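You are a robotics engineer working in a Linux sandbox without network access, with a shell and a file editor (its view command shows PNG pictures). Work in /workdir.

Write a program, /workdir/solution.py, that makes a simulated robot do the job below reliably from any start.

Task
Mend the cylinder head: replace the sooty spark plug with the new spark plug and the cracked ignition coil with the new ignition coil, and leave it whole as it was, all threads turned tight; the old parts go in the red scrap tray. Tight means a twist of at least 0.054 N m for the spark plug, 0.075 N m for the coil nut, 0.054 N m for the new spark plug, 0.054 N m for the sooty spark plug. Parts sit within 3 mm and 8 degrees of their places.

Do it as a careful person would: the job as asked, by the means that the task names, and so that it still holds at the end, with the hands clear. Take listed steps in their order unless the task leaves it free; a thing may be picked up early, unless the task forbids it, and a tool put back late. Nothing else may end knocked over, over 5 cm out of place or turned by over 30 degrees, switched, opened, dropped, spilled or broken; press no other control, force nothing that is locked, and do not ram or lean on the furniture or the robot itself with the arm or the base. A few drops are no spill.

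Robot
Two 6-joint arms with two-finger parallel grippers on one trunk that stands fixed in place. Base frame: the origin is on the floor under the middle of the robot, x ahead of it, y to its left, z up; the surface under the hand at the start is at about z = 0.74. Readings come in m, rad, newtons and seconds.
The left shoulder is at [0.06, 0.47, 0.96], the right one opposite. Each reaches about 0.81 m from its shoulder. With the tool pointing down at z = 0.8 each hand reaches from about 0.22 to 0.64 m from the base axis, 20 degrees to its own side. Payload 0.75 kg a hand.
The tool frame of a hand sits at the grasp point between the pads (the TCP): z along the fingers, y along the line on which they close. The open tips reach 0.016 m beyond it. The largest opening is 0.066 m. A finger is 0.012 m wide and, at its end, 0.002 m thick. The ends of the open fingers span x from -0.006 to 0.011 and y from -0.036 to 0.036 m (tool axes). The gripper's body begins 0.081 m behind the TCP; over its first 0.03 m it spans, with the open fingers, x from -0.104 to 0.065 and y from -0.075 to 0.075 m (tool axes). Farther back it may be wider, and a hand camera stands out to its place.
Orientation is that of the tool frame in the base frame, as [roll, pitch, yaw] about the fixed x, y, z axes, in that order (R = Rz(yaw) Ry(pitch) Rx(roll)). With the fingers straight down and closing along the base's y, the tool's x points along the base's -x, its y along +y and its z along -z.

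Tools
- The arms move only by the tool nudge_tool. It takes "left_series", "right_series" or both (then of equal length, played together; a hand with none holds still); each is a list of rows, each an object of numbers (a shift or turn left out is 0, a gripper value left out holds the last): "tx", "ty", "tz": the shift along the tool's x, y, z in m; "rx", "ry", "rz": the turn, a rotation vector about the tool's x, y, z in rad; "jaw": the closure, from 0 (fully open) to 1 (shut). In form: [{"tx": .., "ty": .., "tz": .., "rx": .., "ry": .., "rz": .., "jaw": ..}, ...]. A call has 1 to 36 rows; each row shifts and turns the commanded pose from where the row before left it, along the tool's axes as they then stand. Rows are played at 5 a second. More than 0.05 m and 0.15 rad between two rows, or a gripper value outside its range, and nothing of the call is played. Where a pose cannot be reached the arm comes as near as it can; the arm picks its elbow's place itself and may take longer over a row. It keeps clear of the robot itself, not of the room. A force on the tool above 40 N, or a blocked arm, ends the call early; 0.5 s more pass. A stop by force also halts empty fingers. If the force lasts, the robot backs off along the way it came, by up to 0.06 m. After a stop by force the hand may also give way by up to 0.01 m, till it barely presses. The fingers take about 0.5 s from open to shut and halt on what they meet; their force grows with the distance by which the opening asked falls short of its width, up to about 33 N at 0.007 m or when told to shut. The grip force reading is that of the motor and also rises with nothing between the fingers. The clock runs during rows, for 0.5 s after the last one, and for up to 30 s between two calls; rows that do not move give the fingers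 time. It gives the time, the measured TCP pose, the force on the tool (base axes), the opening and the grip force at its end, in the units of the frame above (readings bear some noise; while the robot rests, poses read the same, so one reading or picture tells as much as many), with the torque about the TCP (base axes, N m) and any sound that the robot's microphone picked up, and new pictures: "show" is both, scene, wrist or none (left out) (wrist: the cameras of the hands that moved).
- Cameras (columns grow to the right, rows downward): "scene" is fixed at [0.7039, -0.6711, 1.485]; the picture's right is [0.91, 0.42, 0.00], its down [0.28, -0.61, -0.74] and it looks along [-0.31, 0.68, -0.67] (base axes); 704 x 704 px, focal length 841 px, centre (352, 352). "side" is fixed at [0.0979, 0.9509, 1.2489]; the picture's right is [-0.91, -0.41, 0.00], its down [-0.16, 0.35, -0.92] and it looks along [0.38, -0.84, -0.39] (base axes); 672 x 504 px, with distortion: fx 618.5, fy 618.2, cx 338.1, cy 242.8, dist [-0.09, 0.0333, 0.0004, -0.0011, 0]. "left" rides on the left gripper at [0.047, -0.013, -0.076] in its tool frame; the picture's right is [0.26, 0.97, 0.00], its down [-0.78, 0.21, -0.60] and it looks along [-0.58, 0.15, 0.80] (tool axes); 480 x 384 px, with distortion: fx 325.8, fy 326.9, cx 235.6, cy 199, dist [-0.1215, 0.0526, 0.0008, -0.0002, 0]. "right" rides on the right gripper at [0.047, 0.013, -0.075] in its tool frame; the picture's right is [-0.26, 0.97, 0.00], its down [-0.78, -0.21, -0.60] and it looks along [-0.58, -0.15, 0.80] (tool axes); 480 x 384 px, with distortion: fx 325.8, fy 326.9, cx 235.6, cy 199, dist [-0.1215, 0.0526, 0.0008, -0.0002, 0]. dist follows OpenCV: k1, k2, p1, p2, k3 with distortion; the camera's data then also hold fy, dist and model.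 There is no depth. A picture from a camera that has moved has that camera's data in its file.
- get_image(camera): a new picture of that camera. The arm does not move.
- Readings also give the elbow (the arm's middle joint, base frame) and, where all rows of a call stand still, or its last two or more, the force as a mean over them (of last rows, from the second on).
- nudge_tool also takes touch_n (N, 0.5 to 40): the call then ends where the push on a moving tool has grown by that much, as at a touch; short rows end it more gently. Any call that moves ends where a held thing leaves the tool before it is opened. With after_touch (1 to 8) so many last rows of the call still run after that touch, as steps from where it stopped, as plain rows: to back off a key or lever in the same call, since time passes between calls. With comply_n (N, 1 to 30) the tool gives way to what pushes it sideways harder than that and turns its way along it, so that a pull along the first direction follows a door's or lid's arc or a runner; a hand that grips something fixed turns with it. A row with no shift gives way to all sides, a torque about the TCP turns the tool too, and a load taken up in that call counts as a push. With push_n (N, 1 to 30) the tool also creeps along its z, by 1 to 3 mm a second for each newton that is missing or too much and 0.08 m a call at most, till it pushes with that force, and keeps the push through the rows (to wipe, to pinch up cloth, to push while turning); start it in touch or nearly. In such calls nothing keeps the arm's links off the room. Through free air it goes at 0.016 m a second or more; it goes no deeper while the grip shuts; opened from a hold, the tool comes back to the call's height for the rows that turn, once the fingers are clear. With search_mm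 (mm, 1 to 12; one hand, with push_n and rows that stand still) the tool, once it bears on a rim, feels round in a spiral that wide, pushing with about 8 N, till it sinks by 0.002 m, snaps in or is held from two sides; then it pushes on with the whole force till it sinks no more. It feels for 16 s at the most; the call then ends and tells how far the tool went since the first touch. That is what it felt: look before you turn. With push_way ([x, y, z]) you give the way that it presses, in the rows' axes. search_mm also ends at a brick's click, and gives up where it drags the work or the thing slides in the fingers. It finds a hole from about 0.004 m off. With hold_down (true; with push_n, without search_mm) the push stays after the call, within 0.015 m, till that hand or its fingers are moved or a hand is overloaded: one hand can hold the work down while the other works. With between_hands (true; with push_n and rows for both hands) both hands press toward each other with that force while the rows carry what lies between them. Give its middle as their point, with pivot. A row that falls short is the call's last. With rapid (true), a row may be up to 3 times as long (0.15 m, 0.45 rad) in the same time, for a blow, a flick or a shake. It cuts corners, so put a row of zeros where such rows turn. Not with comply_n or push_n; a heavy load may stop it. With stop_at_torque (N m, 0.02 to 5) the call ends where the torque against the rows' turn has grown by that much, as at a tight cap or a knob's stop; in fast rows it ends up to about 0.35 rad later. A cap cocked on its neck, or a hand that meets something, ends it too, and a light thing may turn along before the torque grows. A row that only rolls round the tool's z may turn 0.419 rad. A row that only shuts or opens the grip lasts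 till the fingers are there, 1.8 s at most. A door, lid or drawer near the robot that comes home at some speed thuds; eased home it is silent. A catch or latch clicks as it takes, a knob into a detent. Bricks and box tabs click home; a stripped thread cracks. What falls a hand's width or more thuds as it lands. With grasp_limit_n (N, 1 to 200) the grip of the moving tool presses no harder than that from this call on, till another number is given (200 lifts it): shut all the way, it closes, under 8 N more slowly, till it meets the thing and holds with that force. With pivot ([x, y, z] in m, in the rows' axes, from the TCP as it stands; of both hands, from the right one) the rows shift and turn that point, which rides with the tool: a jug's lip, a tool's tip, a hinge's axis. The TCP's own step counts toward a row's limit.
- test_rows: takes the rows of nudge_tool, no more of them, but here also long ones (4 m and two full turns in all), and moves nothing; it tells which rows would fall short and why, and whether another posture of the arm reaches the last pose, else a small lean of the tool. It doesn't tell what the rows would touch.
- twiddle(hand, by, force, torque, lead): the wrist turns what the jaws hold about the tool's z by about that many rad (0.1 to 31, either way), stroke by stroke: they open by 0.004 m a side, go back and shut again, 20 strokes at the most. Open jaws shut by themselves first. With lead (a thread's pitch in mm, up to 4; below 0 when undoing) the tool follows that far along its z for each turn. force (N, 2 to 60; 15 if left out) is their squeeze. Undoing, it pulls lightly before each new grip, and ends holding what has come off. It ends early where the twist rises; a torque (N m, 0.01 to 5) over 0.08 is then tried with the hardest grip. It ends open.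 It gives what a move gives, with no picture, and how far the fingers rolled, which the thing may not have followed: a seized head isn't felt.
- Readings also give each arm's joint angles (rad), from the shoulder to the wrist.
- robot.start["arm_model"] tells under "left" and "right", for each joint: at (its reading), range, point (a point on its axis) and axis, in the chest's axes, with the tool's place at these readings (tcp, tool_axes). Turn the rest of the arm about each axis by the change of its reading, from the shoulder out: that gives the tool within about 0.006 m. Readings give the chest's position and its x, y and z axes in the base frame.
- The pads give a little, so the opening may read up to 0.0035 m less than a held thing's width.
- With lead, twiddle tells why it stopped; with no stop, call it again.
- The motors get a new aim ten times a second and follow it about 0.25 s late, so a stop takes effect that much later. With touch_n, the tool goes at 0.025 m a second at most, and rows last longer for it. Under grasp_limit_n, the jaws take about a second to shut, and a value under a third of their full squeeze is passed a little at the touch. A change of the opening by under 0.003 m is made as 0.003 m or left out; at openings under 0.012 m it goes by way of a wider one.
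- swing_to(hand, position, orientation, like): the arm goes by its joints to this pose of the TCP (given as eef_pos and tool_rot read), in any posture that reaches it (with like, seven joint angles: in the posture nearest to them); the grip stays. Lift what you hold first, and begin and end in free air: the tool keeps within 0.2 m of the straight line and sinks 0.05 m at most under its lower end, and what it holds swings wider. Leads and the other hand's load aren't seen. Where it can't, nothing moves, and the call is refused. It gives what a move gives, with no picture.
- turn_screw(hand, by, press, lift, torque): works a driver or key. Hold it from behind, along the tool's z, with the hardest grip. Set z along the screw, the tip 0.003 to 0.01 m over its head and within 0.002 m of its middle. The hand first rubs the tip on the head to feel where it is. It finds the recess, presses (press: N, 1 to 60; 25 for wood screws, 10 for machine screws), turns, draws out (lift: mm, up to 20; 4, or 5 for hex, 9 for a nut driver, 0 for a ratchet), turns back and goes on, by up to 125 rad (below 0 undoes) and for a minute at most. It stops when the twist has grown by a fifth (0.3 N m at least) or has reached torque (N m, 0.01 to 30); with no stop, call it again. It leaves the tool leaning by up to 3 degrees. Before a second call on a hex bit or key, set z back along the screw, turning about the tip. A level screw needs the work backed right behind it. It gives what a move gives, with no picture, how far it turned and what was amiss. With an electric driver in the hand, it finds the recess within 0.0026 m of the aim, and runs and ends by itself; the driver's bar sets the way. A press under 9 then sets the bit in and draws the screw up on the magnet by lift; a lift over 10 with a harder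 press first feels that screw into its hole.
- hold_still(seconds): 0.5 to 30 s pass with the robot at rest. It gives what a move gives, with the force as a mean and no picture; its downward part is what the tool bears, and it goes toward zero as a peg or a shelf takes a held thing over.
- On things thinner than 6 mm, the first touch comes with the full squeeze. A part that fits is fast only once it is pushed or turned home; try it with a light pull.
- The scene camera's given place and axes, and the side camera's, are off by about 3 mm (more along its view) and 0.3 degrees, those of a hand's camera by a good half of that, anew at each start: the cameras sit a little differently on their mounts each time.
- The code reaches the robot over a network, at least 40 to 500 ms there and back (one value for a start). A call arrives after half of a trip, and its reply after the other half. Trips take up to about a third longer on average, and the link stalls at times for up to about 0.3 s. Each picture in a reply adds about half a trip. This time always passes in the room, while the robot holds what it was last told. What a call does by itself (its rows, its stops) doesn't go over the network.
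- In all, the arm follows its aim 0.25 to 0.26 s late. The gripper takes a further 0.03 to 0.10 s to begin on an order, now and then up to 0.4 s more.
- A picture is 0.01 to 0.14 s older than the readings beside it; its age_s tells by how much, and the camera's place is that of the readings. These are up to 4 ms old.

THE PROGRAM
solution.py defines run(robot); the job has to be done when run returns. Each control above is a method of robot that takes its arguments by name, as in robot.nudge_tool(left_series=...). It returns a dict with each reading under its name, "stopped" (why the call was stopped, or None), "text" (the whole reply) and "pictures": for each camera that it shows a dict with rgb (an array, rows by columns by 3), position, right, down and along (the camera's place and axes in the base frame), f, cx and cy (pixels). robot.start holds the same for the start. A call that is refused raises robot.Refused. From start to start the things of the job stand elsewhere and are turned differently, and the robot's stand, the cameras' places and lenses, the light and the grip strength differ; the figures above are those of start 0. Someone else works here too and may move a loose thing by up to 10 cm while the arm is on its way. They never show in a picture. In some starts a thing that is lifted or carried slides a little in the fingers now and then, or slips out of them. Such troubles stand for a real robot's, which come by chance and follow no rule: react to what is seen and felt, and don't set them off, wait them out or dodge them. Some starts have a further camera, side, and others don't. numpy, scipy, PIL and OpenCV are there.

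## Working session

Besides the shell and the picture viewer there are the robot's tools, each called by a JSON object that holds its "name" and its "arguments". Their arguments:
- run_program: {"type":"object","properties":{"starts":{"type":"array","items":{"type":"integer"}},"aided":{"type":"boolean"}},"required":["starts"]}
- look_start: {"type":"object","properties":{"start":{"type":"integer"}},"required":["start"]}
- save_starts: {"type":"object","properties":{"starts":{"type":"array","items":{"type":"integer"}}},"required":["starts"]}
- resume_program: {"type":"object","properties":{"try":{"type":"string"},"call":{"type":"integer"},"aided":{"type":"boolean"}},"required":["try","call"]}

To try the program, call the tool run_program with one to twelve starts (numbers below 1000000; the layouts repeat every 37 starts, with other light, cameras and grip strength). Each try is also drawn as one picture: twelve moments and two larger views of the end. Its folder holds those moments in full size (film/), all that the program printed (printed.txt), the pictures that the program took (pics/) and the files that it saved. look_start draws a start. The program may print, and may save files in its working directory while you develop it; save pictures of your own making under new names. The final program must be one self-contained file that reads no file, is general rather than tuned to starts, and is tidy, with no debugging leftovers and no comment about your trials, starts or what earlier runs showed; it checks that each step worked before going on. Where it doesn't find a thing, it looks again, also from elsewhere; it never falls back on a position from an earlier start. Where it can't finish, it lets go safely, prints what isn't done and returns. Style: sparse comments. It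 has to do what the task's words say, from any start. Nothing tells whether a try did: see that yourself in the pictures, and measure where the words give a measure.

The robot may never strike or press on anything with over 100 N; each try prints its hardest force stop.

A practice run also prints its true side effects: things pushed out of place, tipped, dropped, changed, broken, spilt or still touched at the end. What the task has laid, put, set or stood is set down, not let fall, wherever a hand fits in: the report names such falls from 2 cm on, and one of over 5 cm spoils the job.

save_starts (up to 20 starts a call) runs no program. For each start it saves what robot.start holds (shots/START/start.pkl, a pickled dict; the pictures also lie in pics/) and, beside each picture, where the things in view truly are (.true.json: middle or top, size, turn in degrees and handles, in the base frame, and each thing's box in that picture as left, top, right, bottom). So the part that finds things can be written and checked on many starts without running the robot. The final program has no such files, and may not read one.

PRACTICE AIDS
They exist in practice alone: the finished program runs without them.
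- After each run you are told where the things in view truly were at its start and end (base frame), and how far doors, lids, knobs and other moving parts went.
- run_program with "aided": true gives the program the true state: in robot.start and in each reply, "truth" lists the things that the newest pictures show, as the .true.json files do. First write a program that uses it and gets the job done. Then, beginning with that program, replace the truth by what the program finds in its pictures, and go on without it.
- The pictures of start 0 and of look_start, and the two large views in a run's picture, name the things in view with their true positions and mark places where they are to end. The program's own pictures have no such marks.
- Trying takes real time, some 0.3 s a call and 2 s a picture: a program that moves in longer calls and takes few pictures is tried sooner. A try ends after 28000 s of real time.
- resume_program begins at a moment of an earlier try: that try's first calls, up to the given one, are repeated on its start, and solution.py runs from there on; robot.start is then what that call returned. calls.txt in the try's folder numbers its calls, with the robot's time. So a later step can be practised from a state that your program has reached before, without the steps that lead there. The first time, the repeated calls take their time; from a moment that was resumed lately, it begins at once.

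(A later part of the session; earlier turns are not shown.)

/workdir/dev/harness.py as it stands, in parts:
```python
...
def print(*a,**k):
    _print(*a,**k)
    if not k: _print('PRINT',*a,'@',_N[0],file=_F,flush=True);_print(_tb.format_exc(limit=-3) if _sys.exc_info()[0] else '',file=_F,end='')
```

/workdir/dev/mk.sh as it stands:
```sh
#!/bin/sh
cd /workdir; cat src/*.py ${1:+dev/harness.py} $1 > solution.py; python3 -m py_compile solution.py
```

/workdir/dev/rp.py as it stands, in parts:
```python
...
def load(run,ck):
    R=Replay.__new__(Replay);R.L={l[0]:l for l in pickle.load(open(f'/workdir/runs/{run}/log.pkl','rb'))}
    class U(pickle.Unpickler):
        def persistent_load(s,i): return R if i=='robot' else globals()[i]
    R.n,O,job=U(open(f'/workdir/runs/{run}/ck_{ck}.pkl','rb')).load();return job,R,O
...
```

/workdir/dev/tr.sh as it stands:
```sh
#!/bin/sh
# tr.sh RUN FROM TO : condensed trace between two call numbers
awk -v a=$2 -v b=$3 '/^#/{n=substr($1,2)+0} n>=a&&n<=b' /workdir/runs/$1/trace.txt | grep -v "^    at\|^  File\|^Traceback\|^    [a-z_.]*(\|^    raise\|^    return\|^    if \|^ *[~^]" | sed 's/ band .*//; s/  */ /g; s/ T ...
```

{"name": "run_program", "arguments": {"starts": [763,768,774,766,745,760], "aided": true}}

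```text
start 763: the program ran to its end; ended at 1037 s after 374 calls; force stops 0; side effects: none; picture: runs/029_start763/film.png
truly, at the start (base frame, m): cylinder head middle [0.505, -0.055, 0.814], turned -90.0 degrees; spark plug middle [0.483, 0.027, 0.834], turned -90.0 degrees; ignition coil middle [0.478, 0.024, 0.871], turned -90.0 degrees; coil nut middle [0.452, 0.005, 0.886], turned -90.0 degrees; spark plug middle [0.483, -0.055, 0.834], turned -90.0 degrees; ignition coil middle [0.478, -0.058, 0.871], turned -90.0 degrees; coil nut middle [0.452, -0.077, 0.886], turned -90.0 degrees; new spark plug middle [0.331, -0.17, 0.781], turned -98.0 degrees; new ignition coil middle [0.317, -0.235, 0.778], turned -98.0 degrees; coil nut middle [0.452, -0.159, 0.886], turned -90.0 degrees; sooty spark plug middle [0.483, -0.137, 0.834], turned -90.0 degrees; cracked ignition coil middle [0.478, -0.14, 0.871], turned -90.0 degrees; red scrap tray top [0.44, 0.225, 0.744], turned -90.0 degrees; red scrap tray middle [0.44, 0.225, 0.755], turned -90.0 degrees; spares block middle [0.326, -0.206, 0.754], turned -98.0 degrees; leaflet middle [0.691, 0.271, 0.873], turned -75.0 degrees
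truly, at the end (base frame, m): cylinder head middle [0.505, -0.055, 0.814], turned -90.0 degrees; spark plug middle [0.483, 0.027, 0.834], turned -90.0 degrees; ignition coil middle [0.478, 0.024, 0.871], turned -90.0 degrees; coil nut middle [0.452, 0.005, 0.886], turned -90.0 degrees; spark plug middle [0.483, -0.055, 0.834], turned -90.0 degrees; ignition coil middle [0.478, -0.058, 0.871], turned -90.0 degrees; coil nut middle [0.452, -0.077, 0.886], turned -90.0 degrees; new spark plug middle [0.483, -0.137, 0.834], turned -73.0 degrees; new ignition coil middle [0.478, -0.14, 0.871], turned -89.0 degrees; coil nut middle [0.452, -0.159, 0.886], turned -63.0 degrees; sooty spark plug middle [0.443, 0.19, 0.751], turned 58.0 degrees; cracked ignition coil middle [0.441, 0.264, 0.76], turned -120.0 degrees; red scrap tray top [0.44, 0.225, 0.744], turned -90.0 degrees; spares block middle [0.323, -0.21, 0.754], turned -97.0 degrees; red scrap tray middle [0.44, 0.225, 0.755], turned -90.0 degrees
Mishap: the cracked ignition coil slipped out of the fingers
Mishap: the sooty spark plug slipped out of the fingers
Mishap: the new spark plug slipped out of the fingers
Mishap: the new ignition coil slipped out of the fingers
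Mishap: the coil nut slipped out of the fingers
Done

start 768: the program ran to its end; ended at 1122 s after 375 calls; force stops 0; side effects: none; picture: runs/029_start768/film.png
truly, at the start (base frame, m): cylinder head middle [0.505, -0.055, 0.814], turned -90.0 degrees; spark plug middle [0.483, 0.027, 0.834], turned -90.0 degrees; ignition coil middle [0.478, 0.024, 0.871], turned -90.0 degrees; coil nut middle [0.452, 0.005, 0.886], turned -90.0 degrees; spark plug middle [0.483, -0.055, 0.834], turned -90.0 degrees; ignition coil middle [0.478, -0.058, 0.871], turned -90.0 degrees; coil nut middle [0.452, -0.077, 0.886], turned -90.0 degrees; new spark plug middle [0.412, -0.259, 0.781], turned -66.0 degrees; new ignition coil middle [0.434, -0.322, 0.778], turned -66.0 degrees; coil nut middle [0.452, -0.159, 0.886], turned -90.0 degrees; sooty spark plug middle [0.483, -0.137, 0.834], turned -90.0 degrees; cracked ignition coil middle [0.478, -0.14, 0.871], turned -90.0 degrees; red scrap tray top [0.44, 0.225, 0.744], turned -90.0 degrees; red scrap tray middle [0.44, 0.225, 0.755], turned -90.0 degrees; spares block middle [0.426, -0.292, 0.754], turned -66.0 degrees
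truly, at the end (base frame, m): cylinder head middle [0.505, -0.055, 0.814], turned -90.0 degrees; spark plug middle [0.483, 0.027, 0.834], turned -90.0 degrees; ignition coil middle [0.478, 0.024, 0.871], turned -90.0 degrees; coil nut middle [0.452, 0.005, 0.886], turned -90.0 degrees; spark plug middle [0.483, -0.055, 0.834], turned -90.0 degrees; ignition coil middle [0.478, -0.058, 0.871], turned -90.0 degrees; coil nut middle [0.452, -0.077, 0.886], turned -90.0 degrees; new spark plug middle [0.483, -0.137, 0.834], turned -34.0 degrees; new ignition coil middle [0.478, -0.14, 0.871], turned -89.0 degrees; coil nut middle [0.452, -0.159, 0.886], turned -59.0 degrees; sooty spark plug middle [0.441, 0.19, 0.751], turned 42.0 degrees; cracked ignition coil middle [0.44, 0.261, 0.76], turned -119.0 degrees; red scrap tray top [0.44, 0.225, 0.744], turned -90.0 degrees; spares block middle [0.422, -0.294, 0.754], turned -67.0 degrees; red scrap tray middle [0.44, 0.225, 0.755], turned -90.0 degrees
Mishap: the cracked ignition coil slipped out of the fingers
Mishap: the sooty spark plug slipped out of the fingers
Mishap: the new spark plug slipped out of the fingers
Mishap: the new ignition coil slipped out of the fingers
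Mishap: the coil nut slipped out of the fingers
Done

start 774: the program ran to its end; ended at 1921 s after 522 calls; force stops 0; side effects: none; picture: runs/029_start774/film.png
truly, at the start (base frame, m): cylinder head middle [0.505, -0.055, 0.814], turned -90.0 degrees; spark plug middle [0.483, 0.027, 0.834], turned -90.0 degrees; ignition coil middle [0.478, 0.024, 0.871], turned -90.0 degrees; coil nut middle [0.452, 0.005, 0.886], turned -90.0 degrees; spark plug middle [0.483, -0.055, 0.834], turned -90.0 degrees; ignition coil middle [0.478, -0.058, 0.871], turned -90.0 degrees; coil nut middle [0.452, -0.077, 0.886], turned -90.0 degrees; new spark plug middle [0.467, -0.273, 0.781], turned -125.0 degrees; new ignition coil middle [0.424, -0.324, 0.778], turned -125.0 degrees; coil nut middle [0.452, -0.159, 0.886], turned -90.0 degrees; sooty spark plug middle [0.483, -0.137, 0.834], turned -90.0 degrees; cracked ignition coil middle [0.478, -0.14, 0.871], turned -90.0 degrees; red scrap tray top [0.44, 0.225, 0.744], turned -90.0 degrees; spares block middle [0.446, -0.302, 0.754], turned -125.0 degrees; red scrap tray middle [0.44, 0.225, 0.755], turned -90.0 degrees
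truly, at the end (base frame, m): cylinder head middle [0.505, -0.055, 0.814], turned -90.0 degrees; spark plug middle [0.483, 0.027, 0.834], turned -90.0 degrees; ignition coil middle [0.478, 0.024, 0.871], turned -90.0 degrees; coil nut middle [0.452, 0.005, 0.886], turned -90.0 degrees; spark plug middle [0.483, -0.055, 0.834], turned -90.0 degrees; ignition coil middle [0.478, -0.058, 0.871], turned -90.0 degrees; coil nut middle [0.452, -0.077, 0.886], turned -90.0 degrees; new spark plug middle [0.483, -0.137, 0.834], turned -166.0 degrees; new ignition coil middle [0.478, -0.14, 0.871], turned -89.0 degrees; coil nut middle [0.452, -0.159, 0.886], turned 121.0 degrees; sooty spark plug middle [0.437, 0.192, 0.751], turned 49.0 degrees; cracked ignition coil middle [0.439, 0.263, 0.76], turned -120.0 degrees; red scrap tray top [0.44, 0.225, 0.744], turned -90.0 degrees; spares block middle [0.441, -0.304, 0.754], turned -126.0 degrees; red scrap tray middle [0.44, 0.225, 0.755], turned -90.0 degrees
Mishap: the cracked ignition coil slipped out of the fingers
Mishap: the sooty spark plug slipped out of the fingers
Mishap: the sooty spark plug slipped out of the fingers
Mishap: the sooty spark plug slipped out of the fingers
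Mishap: the new spark plug slipped out of the fingers
Mishap: the new spark plug slipped out of the fingers
Mishap: the new spark plug is not where it was
Mishap: the new ignition coil slipped out of the fingers
Mishap: the new ignition coil slipped out of the fingers
Mishap: the coil nut slipped out of the fingers
Done

start 766: the program ran to its end; ended at 1646 s after 461 calls; force stops 1, the hardest at 40 N; side effects: none; picture: runs/029_start766/film.png
truly, at the start (base frame, m): cylinder head middle [0.505, -0.155, 0.814], turned -90.0 degrees; spark plug middle [0.483, -0.073, 0.834], turned -90.0 degrees; ignition coil middle [0.478, -0.076, 0.871], turned -90.0 degrees; coil nut middle [0.452, -0.095, 0.886], turned -90.0 degrees; spark plug middle [0.483, -0.155, 0.834], turned -90.0 degrees; ignition coil middle [0.478, -0.158, 0.871], turned -90.0 degrees; coil nut middle [0.452, -0.177, 0.886], turned -90.0 degrees; new spark plug middle [0.358, -0.245, 0.781], turned -102.0 degrees; new ignition coil middle [0.34, -0.309, 0.778], turned -102.0 degrees; coil nut middle [0.452, -0.259, 0.886], turned -90.0 degrees; sooty spark plug middle [0.483, -0.237, 0.834], turned -90.0 degrees; cracked ignition coil middle [0.478, -0.24, 0.871], turned -90.0 degrees; red scrap tray top [0.44, 0.125, 0.744], turned -90.0 degrees; spares block middle [0.351, -0.28, 0.754], turned -102.0 degrees; red scrap tray middle [0.44, 0.125, 0.755], turned -90.0 degrees
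truly, at the end (base frame, m): cylinder head middle [0.505, -0.155, 0.814], turned -90.0 degrees; spark plug middle [0.483, -0.073, 0.834], turned -90.0 degrees; ignition coil middle [0.478, -0.076, 0.871], turned -90.0 degrees; coil nut middle [0.452, -0.095, 0.886], turned -90.0 degrees; spark plug middle [0.483, -0.155, 0.834], turned -90.0 degrees; ignition coil middle [0.478, -0.158, 0.871], turned -90.0 degrees; coil nut middle [0.452, -0.177, 0.886], turned -90.0 degrees; new spark plug middle [0.483, -0.237, 0.834], turned -105.0 degrees; new ignition coil middle [0.478, -0.24, 0.871], turned -89.0 degrees; coil nut middle [0.452, -0.259, 0.886], turned -70.0 degrees; sooty spark plug middle [0.442, 0.091, 0.751], turned 43.0 degrees; cracked ignition coil middle [0.439, 0.167, 0.76], turned -132.0 degrees; red scrap tray top [0.44, 0.125, 0.744], turned -90.0 degrees; spares block middle [0.347, -0.283, 0.754], turned -102.0 degrees
Mishap: the cracked ignition coil slipped out of the fingers
Mishap: the sooty spark plug slipped out of the fingers
Mishap: the new spark plug slipped out of the fingers
Mishap: the new ignition coil slipped out of the fingers
Mishap: the coil nut slipped out of the fingers
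Done

start 745: the program ran to its end; ended at 2368 s after 549 calls; force stops 0; side effects: none; picture: runs/029_start745/film.png
truly, at the start (base frame, m): cylinder head middle [0.405, -0.055, 0.814], turned -90.0 degrees; spark plug middle [0.383, 0.027, 0.834], turned -90.0 degrees; ignition coil middle [0.378, 0.024, 0.871], turned -90.0 degrees; coil nut middle [0.352, 0.005, 0.886], turned -90.0 degrees; spark plug middle [0.383, -0.055, 0.834], turned -90.0 degrees; ignition coil middle [0.378, -0.058, 0.871], turned -90.0 degrees; coil nut middle [0.352, -0.077, 0.886], turned -90.0 degrees; new spark plug middle [0.415, -0.229, 0.781], turned -83.0 degrees; new ignition coil middle [0.418, -0.295, 0.778], turned -83.0 degrees; coil nut middle [0.352, -0.159, 0.886], turned -90.0 degrees; sooty spark plug middle [0.383, -0.137, 0.834], turned -90.0 degrees; cracked ignition coil middle [0.378, -0.14, 0.871], turned -90.0 degrees; red scrap tray top [0.34, 0.225, 0.744], turned -90.0 degrees; red scrap tray middle [0.34, 0.225, 0.755], turned -90.0 degrees; spares block middle [0.419, -0.264, 0.754], turned -83.0 degrees; leaflet middle [0.627, 0.294, 0.873], turned -101.0 degrees
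truly, at the end (base frame, m): cylinder head middle [0.405, -0.055, 0.814], turned -90.0 degrees; spark plug middle [0.383, 0.027, 0.834], turned -90.0 degrees; ignition coil middle [0.378, 0.024, 0.871], turned -90.0 degrees; coil nut middle [0.352, 0.005, 0.886], turned -90.0 degrees; spark plug middle [0.383, -0.055, 0.834], turned -90.0 degrees; ignition coil middle [0.378, -0.058, 0.871], turned -90.0 degrees; coil nut middle [0.352, -0.077, 0.886], turned -90.0 degrees; new spark plug middle [0.383, -0.137, 0.834], turned -36.0 degrees; new ignition coil middle [0.378, -0.14, 0.871], turned -89.0 degrees; coil nut middle [0.352, -0.159, 0.886], turned -121.0 degrees; sooty spark plug middle [0.349, 0.196, 0.751], turned 51.0 degrees; cracked ignition coil middle [0.343, 0.262, 0.76], turned -127.0 degrees; red scrap tray top [0.34, 0.225, 0.744], turned -90.0 degrees; spares block middle [0.417, -0.266, 0.754], turned -85.0 degrees; red scrap tray middle [0.34, 0.225, 0.755], turned -90.0 degrees; leaflet middle [0.627, 0.294, 0.873], turned -101.0 degrees
Mishap: the coil nut slipped out of the fingers
Mishap: the cracked ignition coil slipped out of the fingers
Mishap: the sooty spark plug slipped out of the fingers
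Mishap: the new spark plug slipped out of the fingers
Mishap: the new ignition coil slipped out of the fingers
Mishap: the new ignition coil was not found
Mishap: the new ignition coil slipped out of the fingers
Done

start 760: the program ran to its end; ended at 1111 s after 379 calls; force stops 0; side effects: none; picture: runs/029_start760/film.png
truly, at the start (base frame, m): cylinder head middle [0.405, -0.055, 0.814], turned -90.0 degrees; spark plug middle [0.383, 0.027, 0.834], turned -90.0 degrees; ignition coil middle [0.378, 0.024, 0.871], turned -90.0 degrees; coil nut middle [0.352, 0.005, 0.886], turned -90.0 degrees; spark plug middle [0.383, -0.055, 0.834], turned -90.0 degrees; ignition coil middle [0.378, -0.058, 0.871], turned -90.0 degrees; coil nut middle [0.352, -0.077, 0.886], turned -90.0 degrees; new spark plug middle [0.387, -0.237, 0.781], turned -77.0 degrees; new ignition coil middle [0.396, -0.303, 0.778], turned -77.0 degrees; coil nut middle [0.352, -0.159, 0.886], turned -90.0 degrees; sooty spark plug middle [0.383, -0.137, 0.834], turned -90.0 degrees; cracked ignition coil middle [0.378, -0.14, 0.871], turned -90.0 degrees; red scrap tray top [0.34, 0.225, 0.744], turned -90.0 degrees; spares block middle [0.394, -0.272, 0.754], turned -77.0 degrees; red scrap tray middle [0.34, 0.225, 0.755], turned -90.0 degrees; leaflet middle [0.622, 0.136, 0.873], turned -81.0 degrees
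truly, at the end (base frame, m): cylinder head middle [0.405, -0.055, 0.814], turned -90.0 degrees; spark plug middle [0.383, 0.027, 0.834], turned -90.0 degrees; ignition coil middle [0.378, 0.024, 0.871], turned -90.0 degrees; coil nut middle [0.352, 0.005, 0.886], turned -90.0 degrees; spark plug middle [0.383, -0.055, 0.834], turned -90.0 degrees; ignition coil middle [0.378, -0.058, 0.871], turned -90.0 degrees; coil nut middle [0.352, -0.077, 0.886], turned -90.0 degrees; new spark plug middle [0.383, -0.137, 0.834], turned -57.0 degrees; new ignition coil middle [0.378, -0.14, 0.871], turned -90.0 degrees; coil nut middle [0.352, -0.159, 0.886], turned 58.0 degrees; sooty spark plug middle [0.339, 0.191, 0.751], turned 45.0 degrees; cracked ignition coil middle [0.34, 0.264, 0.76], turned -127.0 degrees; red scrap tray top [0.34, 0.225, 0.744], turned -90.0 degrees; spares block middle [0.392, -0.274, 0.754], turned -77.0 degrees; red scrap tray middle [0.34, 0.225, 0.755], turned -90.0 degrees
Mishap: the coil nut slipped out of the fingers
Mishap: the cracked ignition coil slipped out of the fingers
Mishap: the sooty spark plug slipped out of the fingers
Mishap: the new spark plug slipped out of the fingers
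Mishap: the new ignition coil slipped out of the fingers
Done
```

```bash
cd /workdir && for r in 774 745 766; do echo == $r; grep -n "^PRINT\|^DROPPING\|accept\|plan \|force" runs/029_start$r/trace.txt | grep -v "accept coil nut bench" | cut -c1-190 | sed 's/  */ /g' | tail -n 42; done
```

```text
== 774
376:PRINT Mishap: the sooty spark plug slipped out of the fingers @ 139
404: accept sooty spark plug bench [-6.3 -7.2 75.5] t93 h57
405: plan left sooty spark plug 5.6s None
406: plan right sooty spark plug 3.4s (array([-13.6, -3.6, 23.4]), array([ 19.1, 2.8, -53.9]), 0.0145)
411: accept sooty spark plug bench [-4.1 -4.7 75.5] t93 h57
416: accept sooty spark plug bench [-4.7 -5.6 75.5] t93 h58
445:PRINT Mishap: the sooty spark plug slipped out of the fingers @ 157
485: accept sooty spark plug bench [-142.1 216. 7.3] t93 h132
486: plan left sooty spark plug 1.8s (array([-9.6, 0. , 27. ]), array([ -1.9, 2.1, -57.2]), 0.0145)
491: accept sooty spark plug bench [-142.1 215.9 7.3] t93 h132
496: accept sooty spark plug bench [-141.7 216.1 7.3] t93 h132
507:PRINT Mishap: the sooty spark plug slipped out of the fingers @ 174
538: accept sooty spark plug bench [-175.3 215.5 7.3] t93 h136
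539: plan left sooty spark plug 2.3s (array([-10.5, 0. , 60. ]), array([ -2.1, 2. , -57.2]), 0.01)
544: accept sooty spark plug bench [-174.9 215.3 7.3] t93 h136
549: accept sooty spark plug bench [-173.6 213.9 7.3] t93 h136
623:DROPPING new spark plug [ -15.4 -138.6 105.8]
625:PRINT Mishap: the new spark plug slipped out of the fingers @ 216
674: accept new spark plug bench [ 51.2 -115.8 7.3] t93 h99
675: plan right new spark plug 2.2s (array([-9. , 0. , 65.7]), array([ -4.8, 30.7, -48.1]), 0.01)
685: accept new spark plug bench [ 50.8 -115.8 7.3] t93 h99
690: accept new spark plug bench [ 50.8 -115.6 7.3] t93 h99
701:PRINT Mishap: the new spark plug slipped out of the fingers @ 238
754: accept new spark plug bench [103.3 -42.5 35.9] t139 h-116
755: plan right new spark plug 17.2s (array([-0.3, 0.3, -3. ]), array([ 23.3, 16.5, -49.7]), 0.0112)
760:PRINT Mishap: the new spark plug is not where it was @ 249
847: accept new spark plug bench [ 48.4 -123.4 7.3] t93 h102
848: plan right new spark plug 2.9s (array([-9. , -0. , 65.7]), array([ -6.6, 30.4, -48.1]), 0.01)
858: accept new spark plug bench [ 47.9 -122. 7.3] t93 h102
863: accept new spark plug bench [ 48. -121.5 7.3] t93 h102
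918: accept new spark plug block [ -14.4 -136.9 39.3] t0 h131
931: accept new spark plug block [ -15. -135.8 40.1] t11 h33
1055:PRINT Mishap: the new ignition coil slipped out of the fingers @ 348
1086: accept new ignition coil block [ -63.8 -190.7 38.8] t0 h-179
1100:DROPPING new ignition coil [ -53.4 -188.8 101. ]
1102:PRINT Mishap: the new ignition coil slipped out of the fingers @ 362
1133: accept new ignition coil block [ -65.4 -190.9 38.7] t0 h-179
1210:DROPPING coil nut [-144. -119.7 99. ]
1212:PRINT Mishap: the coil nut slipped out of the fingers @ 399
1246: plan right coil nut 0.9s (array([-3.6, 7.7, -4.7]), array([ -8.5, -27.4, -49.6]), 0.015)
1313: plan right coil nut 0.5s (array([-0. , -9.5, 8.7]), array([ 3.7, 21.8, -52.8]), 0.015)
1515:PRINT Done @ 516
== 745
147:DROPPING coil nut [-28.1 -16.7 216.3]
149:PRINT Mishap: the coil nut slipped out of the fingers @ 55
205: plan right coil nut 1.2s (array([-0. , -8.9, -0.6]), array([ -2.7, 0.7, -57.2]), 0.015)
289: plan right coil nut 1.3s (array([ 0. , -9.5, 8.7]), array([ -2.9, -22. , -52.8]), 0.015)
388:DROPPING cracked ignition coil [ 0.4 1.8 223.3]
390:PRINT Mishap: the cracked ignition coil slipped out of the fingers @ 128
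418: accept cracked ignition coil head [ -6.7 -5.2 131.9] t1 h-144
560:DROPPING sooty spark plug [ 3.4 4.7 130.8]
562:PRINT Mishap: the sooty spark plug slipped out of the fingers @ 194
590: accept sooty spark plug head [ 0.3 -0.1 100.6] t0 h11
724:DROPPING new spark plug [ 39.3 -90.4 58.7]
726:PRINT Mishap: the new spark plug slipped out of the fingers @ 246
754: accept new spark plug block [ 29.5 -92.3 42.9] t6 h-129
856:DROPPING new ignition coil [ 44.2 -157.2 124.4]
858:PRINT Mishap: the new ignition coil slipped out of the fingers @ 300
1143:PRINT Mishap: the new ignition coil was not found @ 351
1264: accept new ignition coil bench [ 43.2 -151. 51.3] t17 h-148
1265: plan right new ignition coil 0.6s (array([-1.3, 0. , -1. ]), array([ -5.8, -4.3, -56.8]), 0.03)
1270: accept new ignition coil bench [ 44.6 -151.6 51.3] t17 h-143
1275: accept new ignition coil bench [ 44.2 -152.1 51.3] t17 h-143
1316: accept new ignition coil bench [ -59.2 -180.9 33.2] t0 h179
1352: accept new ignition coil bench [ -48.7 -141.6 14.8] t87 h-149
1353: plan right new ignition coil 1.7s (array([ -6.7, 10. , -13.8]), array([ 3.6, -6.1, -56.9]), 0.049)
1363: accept new ignition coil bench [ -49. -141.4 14.8] t87 h-150
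1368: accept new ignition coil bench [ -48.9 -141.1 14.8] t87 h-149
1410: accept new ignition coil bench [ 79.2 -379. 14.8] t87 h173
1430: accept new ignition coil bench [ 78.9 -379.5 14.8] t87 h173
1431: plan right new ignition coil 1.1s (array([ -6.7, 9.8, -10.3]), array([ -3.1, -26. , -51. ]), 0.049)
1441: accept new ignition coil bench [ 79.5 -378.5 14.8] t87 h174
1446: accept new ignition coil bench [ 79.4 -378.8 14.8] t87 h174
1495: accept new ignition coil bench [ 77.2 -320.5 33.2] t0 h-149
1516: accept new ignition coil bench [ 77.5 -320.6 33.2] t0 h-149
1521: accept new ignition coil bench [ 77.2 -320.6 33.1] t0 h-148
1526: accept new ignition coil bench [ 77.1 -320.7 33.1] t0 h-149
1537:PRINT Mishap: the new ignition coil slipped out of the fingers @ 454
1573: accept new ignition coil bench [ 75.5 -322.2 33.2] t0 h-145
1578: accept new ignition coil bench [ 75.2 -322.1 33.1] t0 h-145
1583: accept new ignition coil bench [ 75.3 -322.4 33.1] t0 h-145
1746:PRINT Done @ 543
== 766
206:DROPPING cracked ignition coil [ 0.7 0.2 220.8]
208:PRINT Mishap: the cracked ignition coil slipped out of the fingers @ 79
238: accept cracked ignition coil head [ -6.4 -5. 132. ] t1 h-145
380:DROPPING sooty spark plug [ -1.4 -3.8 118.3]
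382:PRINT Mishap: the sooty spark plug slipped out of the fingers @ 156
413: accept sooty spark plug head [ 0.2 -0.1 100.6] t0 h1
534:DROPPING new spark plug [-124.2 -7.7 103. ]
536:PRINT Mishap: the new spark plug slipped out of the fingers @ 212
650: accept new spark plug bench [-127. 93.5 7.3] t93 h-165
651: plan right new spark plug 3.7s (array([-9.6, -0. , 21. ]), array([ -2.8, -0.7, -57.2]), 0.0145)
656: accept new spark plug bench [-126.3 93.6 7.3] t93 h-166
661: accept new spark plug bench [-126.6 94.1 7.3] t93 h-167
707: accept new spark plug bench [-124.6 -279.4 7.3] t93 h-99
809: accept new spark plug bench [-124.8 -279.9 7.3] t93 h-99
810: plan right new spark plug 3.1s (array([-10. , -0. , 63.8]), array([ -3.6, -22. , -52.8]), 0.01)
815: accept new spark plug bench [-124.5 -279.8 7.3] t93 h-98
820: accept new spark plug bench [-124.4 -278.1 7.3] t93 h-99
872: accept new spark plug block [-124.2 -7.3 41.5] t0 h-52
885: accept new spark plug block [-125.8 -7. 42. ] t7 h84
1005:DROPPING new ignition coil [-139.8 -73. 163.1]
1007:PRINT Mishap: the new ignition coil slipped out of the fingers @ 349
1038: accept new ignition coil block [-148.4 -75.4 38.7] t1 h-163
1108:DROPPING coil nut [ -16.5 -181.6 49.4]
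1110:PRINT Mishap: the coil nut slipped out of the fingers @ 385
1187:#413 1514s R start_thread 7r g12.0 F[ 1 0 -7] T-0.02 stopped in row 4 (right hand): the force on the tool passed its limit at 40 N (the reading CN<-31,-22,153 y126 t0>
1254:PRINT Done @ 455
```

```bash
cd /workdir && sh dev/tr.sh 029_start774 150 158 210;  sh dev/tr.sh 029_start774 168 175 210; sh dev/tr.sh 029_start774 232 238 210; sh dev/tr.sh 029_start766 409 415 200; python3 - <<'E'
import pickle
L=pickle.load(open('/workdir/runs/029_start766/log.pkl','rb'))
for n,_,k,r in L:
    if n==413: print(k);print([l for l in r['text'].split('\n') if 'stopped' in l])
E
```

```text
#150 490s R reach_for g26.7 F[ 0 1 -1] | trim 2 miss [0.3 0.5 1.3] 0.5
#151 492s R reach_for g26.7 F[1 2 0]
#152 494s R reach_for g26.7 F[-1 -1 -1]
#153 496s R reach_for g26.7 F[ 2 1 -1] | trim 2 miss [ 0.3 -0.1 0.2] 0.4
#154 497s R pick g14.6 F[ 0 -1 0] SSP<-9,-4,77 y179 t98>
#155 500s R pick g13.3 F[ 1 1 -1] SSP<-8,-6,119 y-175 t101>
#156 504s R hand_over g13.3 F[1 1 0] SSP<-196,-1,238 y177 t95> | fit9 n185 q0.09 | fit9 n184 q0.09 | fit9 n183 q0.08 | fit9 n179 q0.06 | fit9 n186 q0.04 | fit9 n174 q0.03 | fit9 n168 q0.26 | fit9 n181 q0.14 | f
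#157 511s R hand_over g0.0 F[0 0 1] heard: thud stopped in row 13 (right hand): the held thing left the tool; the commanded pose is now th SSP<-158,212,28 y39 t84> |PRINT Mishap: the sooty spark plug slipped ou
#158 512s L recover g51.5 F[-1 0 0] SSP<-142,216,7 y-143 t93>


#168 585s L reach_for g27.0 F[-1 1 0] | fit_from1 sooty spa [[-141.7 216.1 7.4] t93 q0.80 n83] | fit_from1 sooty spa [[-141.7 216.1 7.4] t93 q0.77 n83] | accept sooty spark plug bench [-141.7 216.1 7.3] t93 h13
#169 587s L reach_for g27.0 F[ 1 -1 0] | trim 1 miss [0.3 0. 3.4] 0.4
#170 590s L reach_for g27.0 F[ 2 -1 0]
#171 592s L reach_for g27.0 F[-1 1 0] | trim 1 miss [-0.4 0.4 0.8] 0.6
#172 593s L pick g14.6 F[-1 0 0] SSP<-142,216,7 y-142 t92>
#173 595s L pick g14.6 F[ 0 -1 -1] SSP<-143,217,48 y-143 t93>
#174 598s L find_tray g0.0 F[0 1 1] heard: thud stopped in row 5 (left hand): the held thing left the tool;  SSP<-175,215,7 y42 t93> |PRINT Mishap: the sooty spark plug slipped out of the fingers @ 174 |<run_pa
#175 599s L recover g16.1 F[-1 1 0]


#232 834s R reach_for g22.3 F[0 1 0]
#233 836s R reach_for g22.3 F[ 0 -1 0]
#234 838s R reach_for g22.3 F[-1 0 -1]
#235 839s R reach_for g22.3 F[1 0 0]
#236 841s R reach_for g22.3 F[1 0 0] | trim 4 miss [-0.1 0.5 0.2] 0.3
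#237 842s R pick g9.0 F[-1 0 1] NSP<50,-116,7 y14 t93>
#238 844s R pick g0.0 F[-2 1 1] stopped in row 6 (right hand): the held thing left the tool;  NSP<48,-121,7 y17 t93> |PRINT Mishap: the new spark plug slipped out of the fingers @ 238 |<run_path>.Trouble: the n


#409 1508s R carry_over g12.0 F[2 0 1] CN<-29,-22,162 y125 t1>
#410 1509s R carry_over g12.0 F[-2 -1 0] CN<-31,-22,164 y125 t1>
#411 1510s R carry_over g12.0 F[0 0 0] CN<-29,-21,163 y125 t1>
#412 1512s R carry_over g12.0 F[-2 -1 0] CN<-31,-22,163 y125 t1> | trim 6 miss [0.2 0.2 2.2] 0.6
#413 1514s R start_thread g12.0 F[ 1 0 -7] stopped in row 4 (right hand): the force on the tool passed its limit at 40 N (the reading CN<-31,-22,153 y126 t0> | lowered 0.3
#414 1515s R start_thread g12.0 F[-2 -1 20]
#415 1517s R start_thread g12.0 F[-2 -1 20] z166.8 r0.37 CN<-31,-22,153 y65 t0>

{'right_series': [{'tx': 0.0011639851519594166, 'ty': 0.0008966675841629579, 'tz': 0.009657210586844767, 'rx': -0.00931879392689062, 'ry': 0.010314588622915467, 'rz': 0.00012722219822079828}, {'tx': 0.00024174513896035865, 'ty': -1.0099222766513094e-05, 'tz': 0.0035167233768208517, 'rx': 0.0010993160129887066, 'ry': -0.0029069286125447463, 'rz': -0.0004901620231447128}, {'tx': 0.00029445662517203763, 'ty': -5.63611090259597e-05, 'tz': 0.0035155930225434506, 'rx': 0.001349334847061626, 'ry': -0.0026953295188523276, 'rz': 0.0003133095087725409}, {'tx': 0.0002561925688576022, 'ty': -7.9618990908914e-05, 'tz': 0.002545043400086988, 'rx': 0.0011865442183084632, 'ry': -0.0017720711429828173, 'rz': 0.00011577094603881583}, {}, {}, {}], 'rapid': False, 'show': 'none'}
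['stopped in row 4 (right hand): the force on the tool passed its limit at 40 N (the readings are from after the stop); the commanded pose is now the measured one']
```

```bash
cd /workdir && sh dev/mk.sh && cp solution.py dev/sol030.py && cp -r src dev/src030 && diff dev/sol025.py solution.py; grep -n "truth\|open(\|pickle\|imwrite" solution.py; awk 'length>140' solution.py | wc -l
```

```text
604c604,605
<         return q if ((q > self.limits[:, 0] + room) & (q < self.limits[:, 1] - room)).all() else None
---
>         low, high = np.minimum(self.limits[:, 0] + room, self.q - 0.02), np.maximum(self.limits[:, 1] - room, self.q + 0.02)
>         return q if ((q > low) & (q < high)).all() else None
832a834,840
>     def over(self, pose, height):
>         """A pose raised to a height, with the fingers leant outwards by as much as the arm's reach asks."""
>         pose = raised(pose, max(height - pose[2, 3], 0))
>         across = unit(np.cross(pose[:3, 3] - apply(self.base, self.pivots[0]), Z))
>         leant = (frame(pose[:3, 3], lean * DEG * across) @ frame(turn=pose[:3, :3]) for lean in range(0, 31, 5))
>         return next((option for option in leant if self.solve(option, self.USUAL) is not None), pose)
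> 
845c853
<             start, end = (raised(p, max(0.19 - swept[:, 2].min() - p[2, 3], 0)) for p in (pose, goal))
---
>             start, end = (self.over(p, 0.19 - swept[:, 2].min()) for p in (pose, goal))
1677c1685
<             if turn < 1e-6 or turned > thread.sweep + 5 * thread.fine or arm.q[5] + turn > arm.limits[5, 1] - 0.03:
---
>             if turn < 1e-6 or turned > thread.sweep + 5 * thread.fine or arm.q[5] + turn > arm.limits[5, 1] - 0.08:
1708c1716,1719
<         self.reach_for(arm, lambda: coil.pose @ coil.grip, 0.046, self.see_head, hover=0.03)
---
>         # A loose coil may lean farther than the arm can.
>         grips = [coil.pose @ coil.grip @ frame(turn=swing * DEG * Y) for swing in (0, 5, -5, 10, -10, 15, -15)]
>         grip = next(filter(arm.reaches, grips), grips[0])
>         self.reach_for(arm, lambda: grip, 0.046, self.see_head, hover=0.03)
0
```

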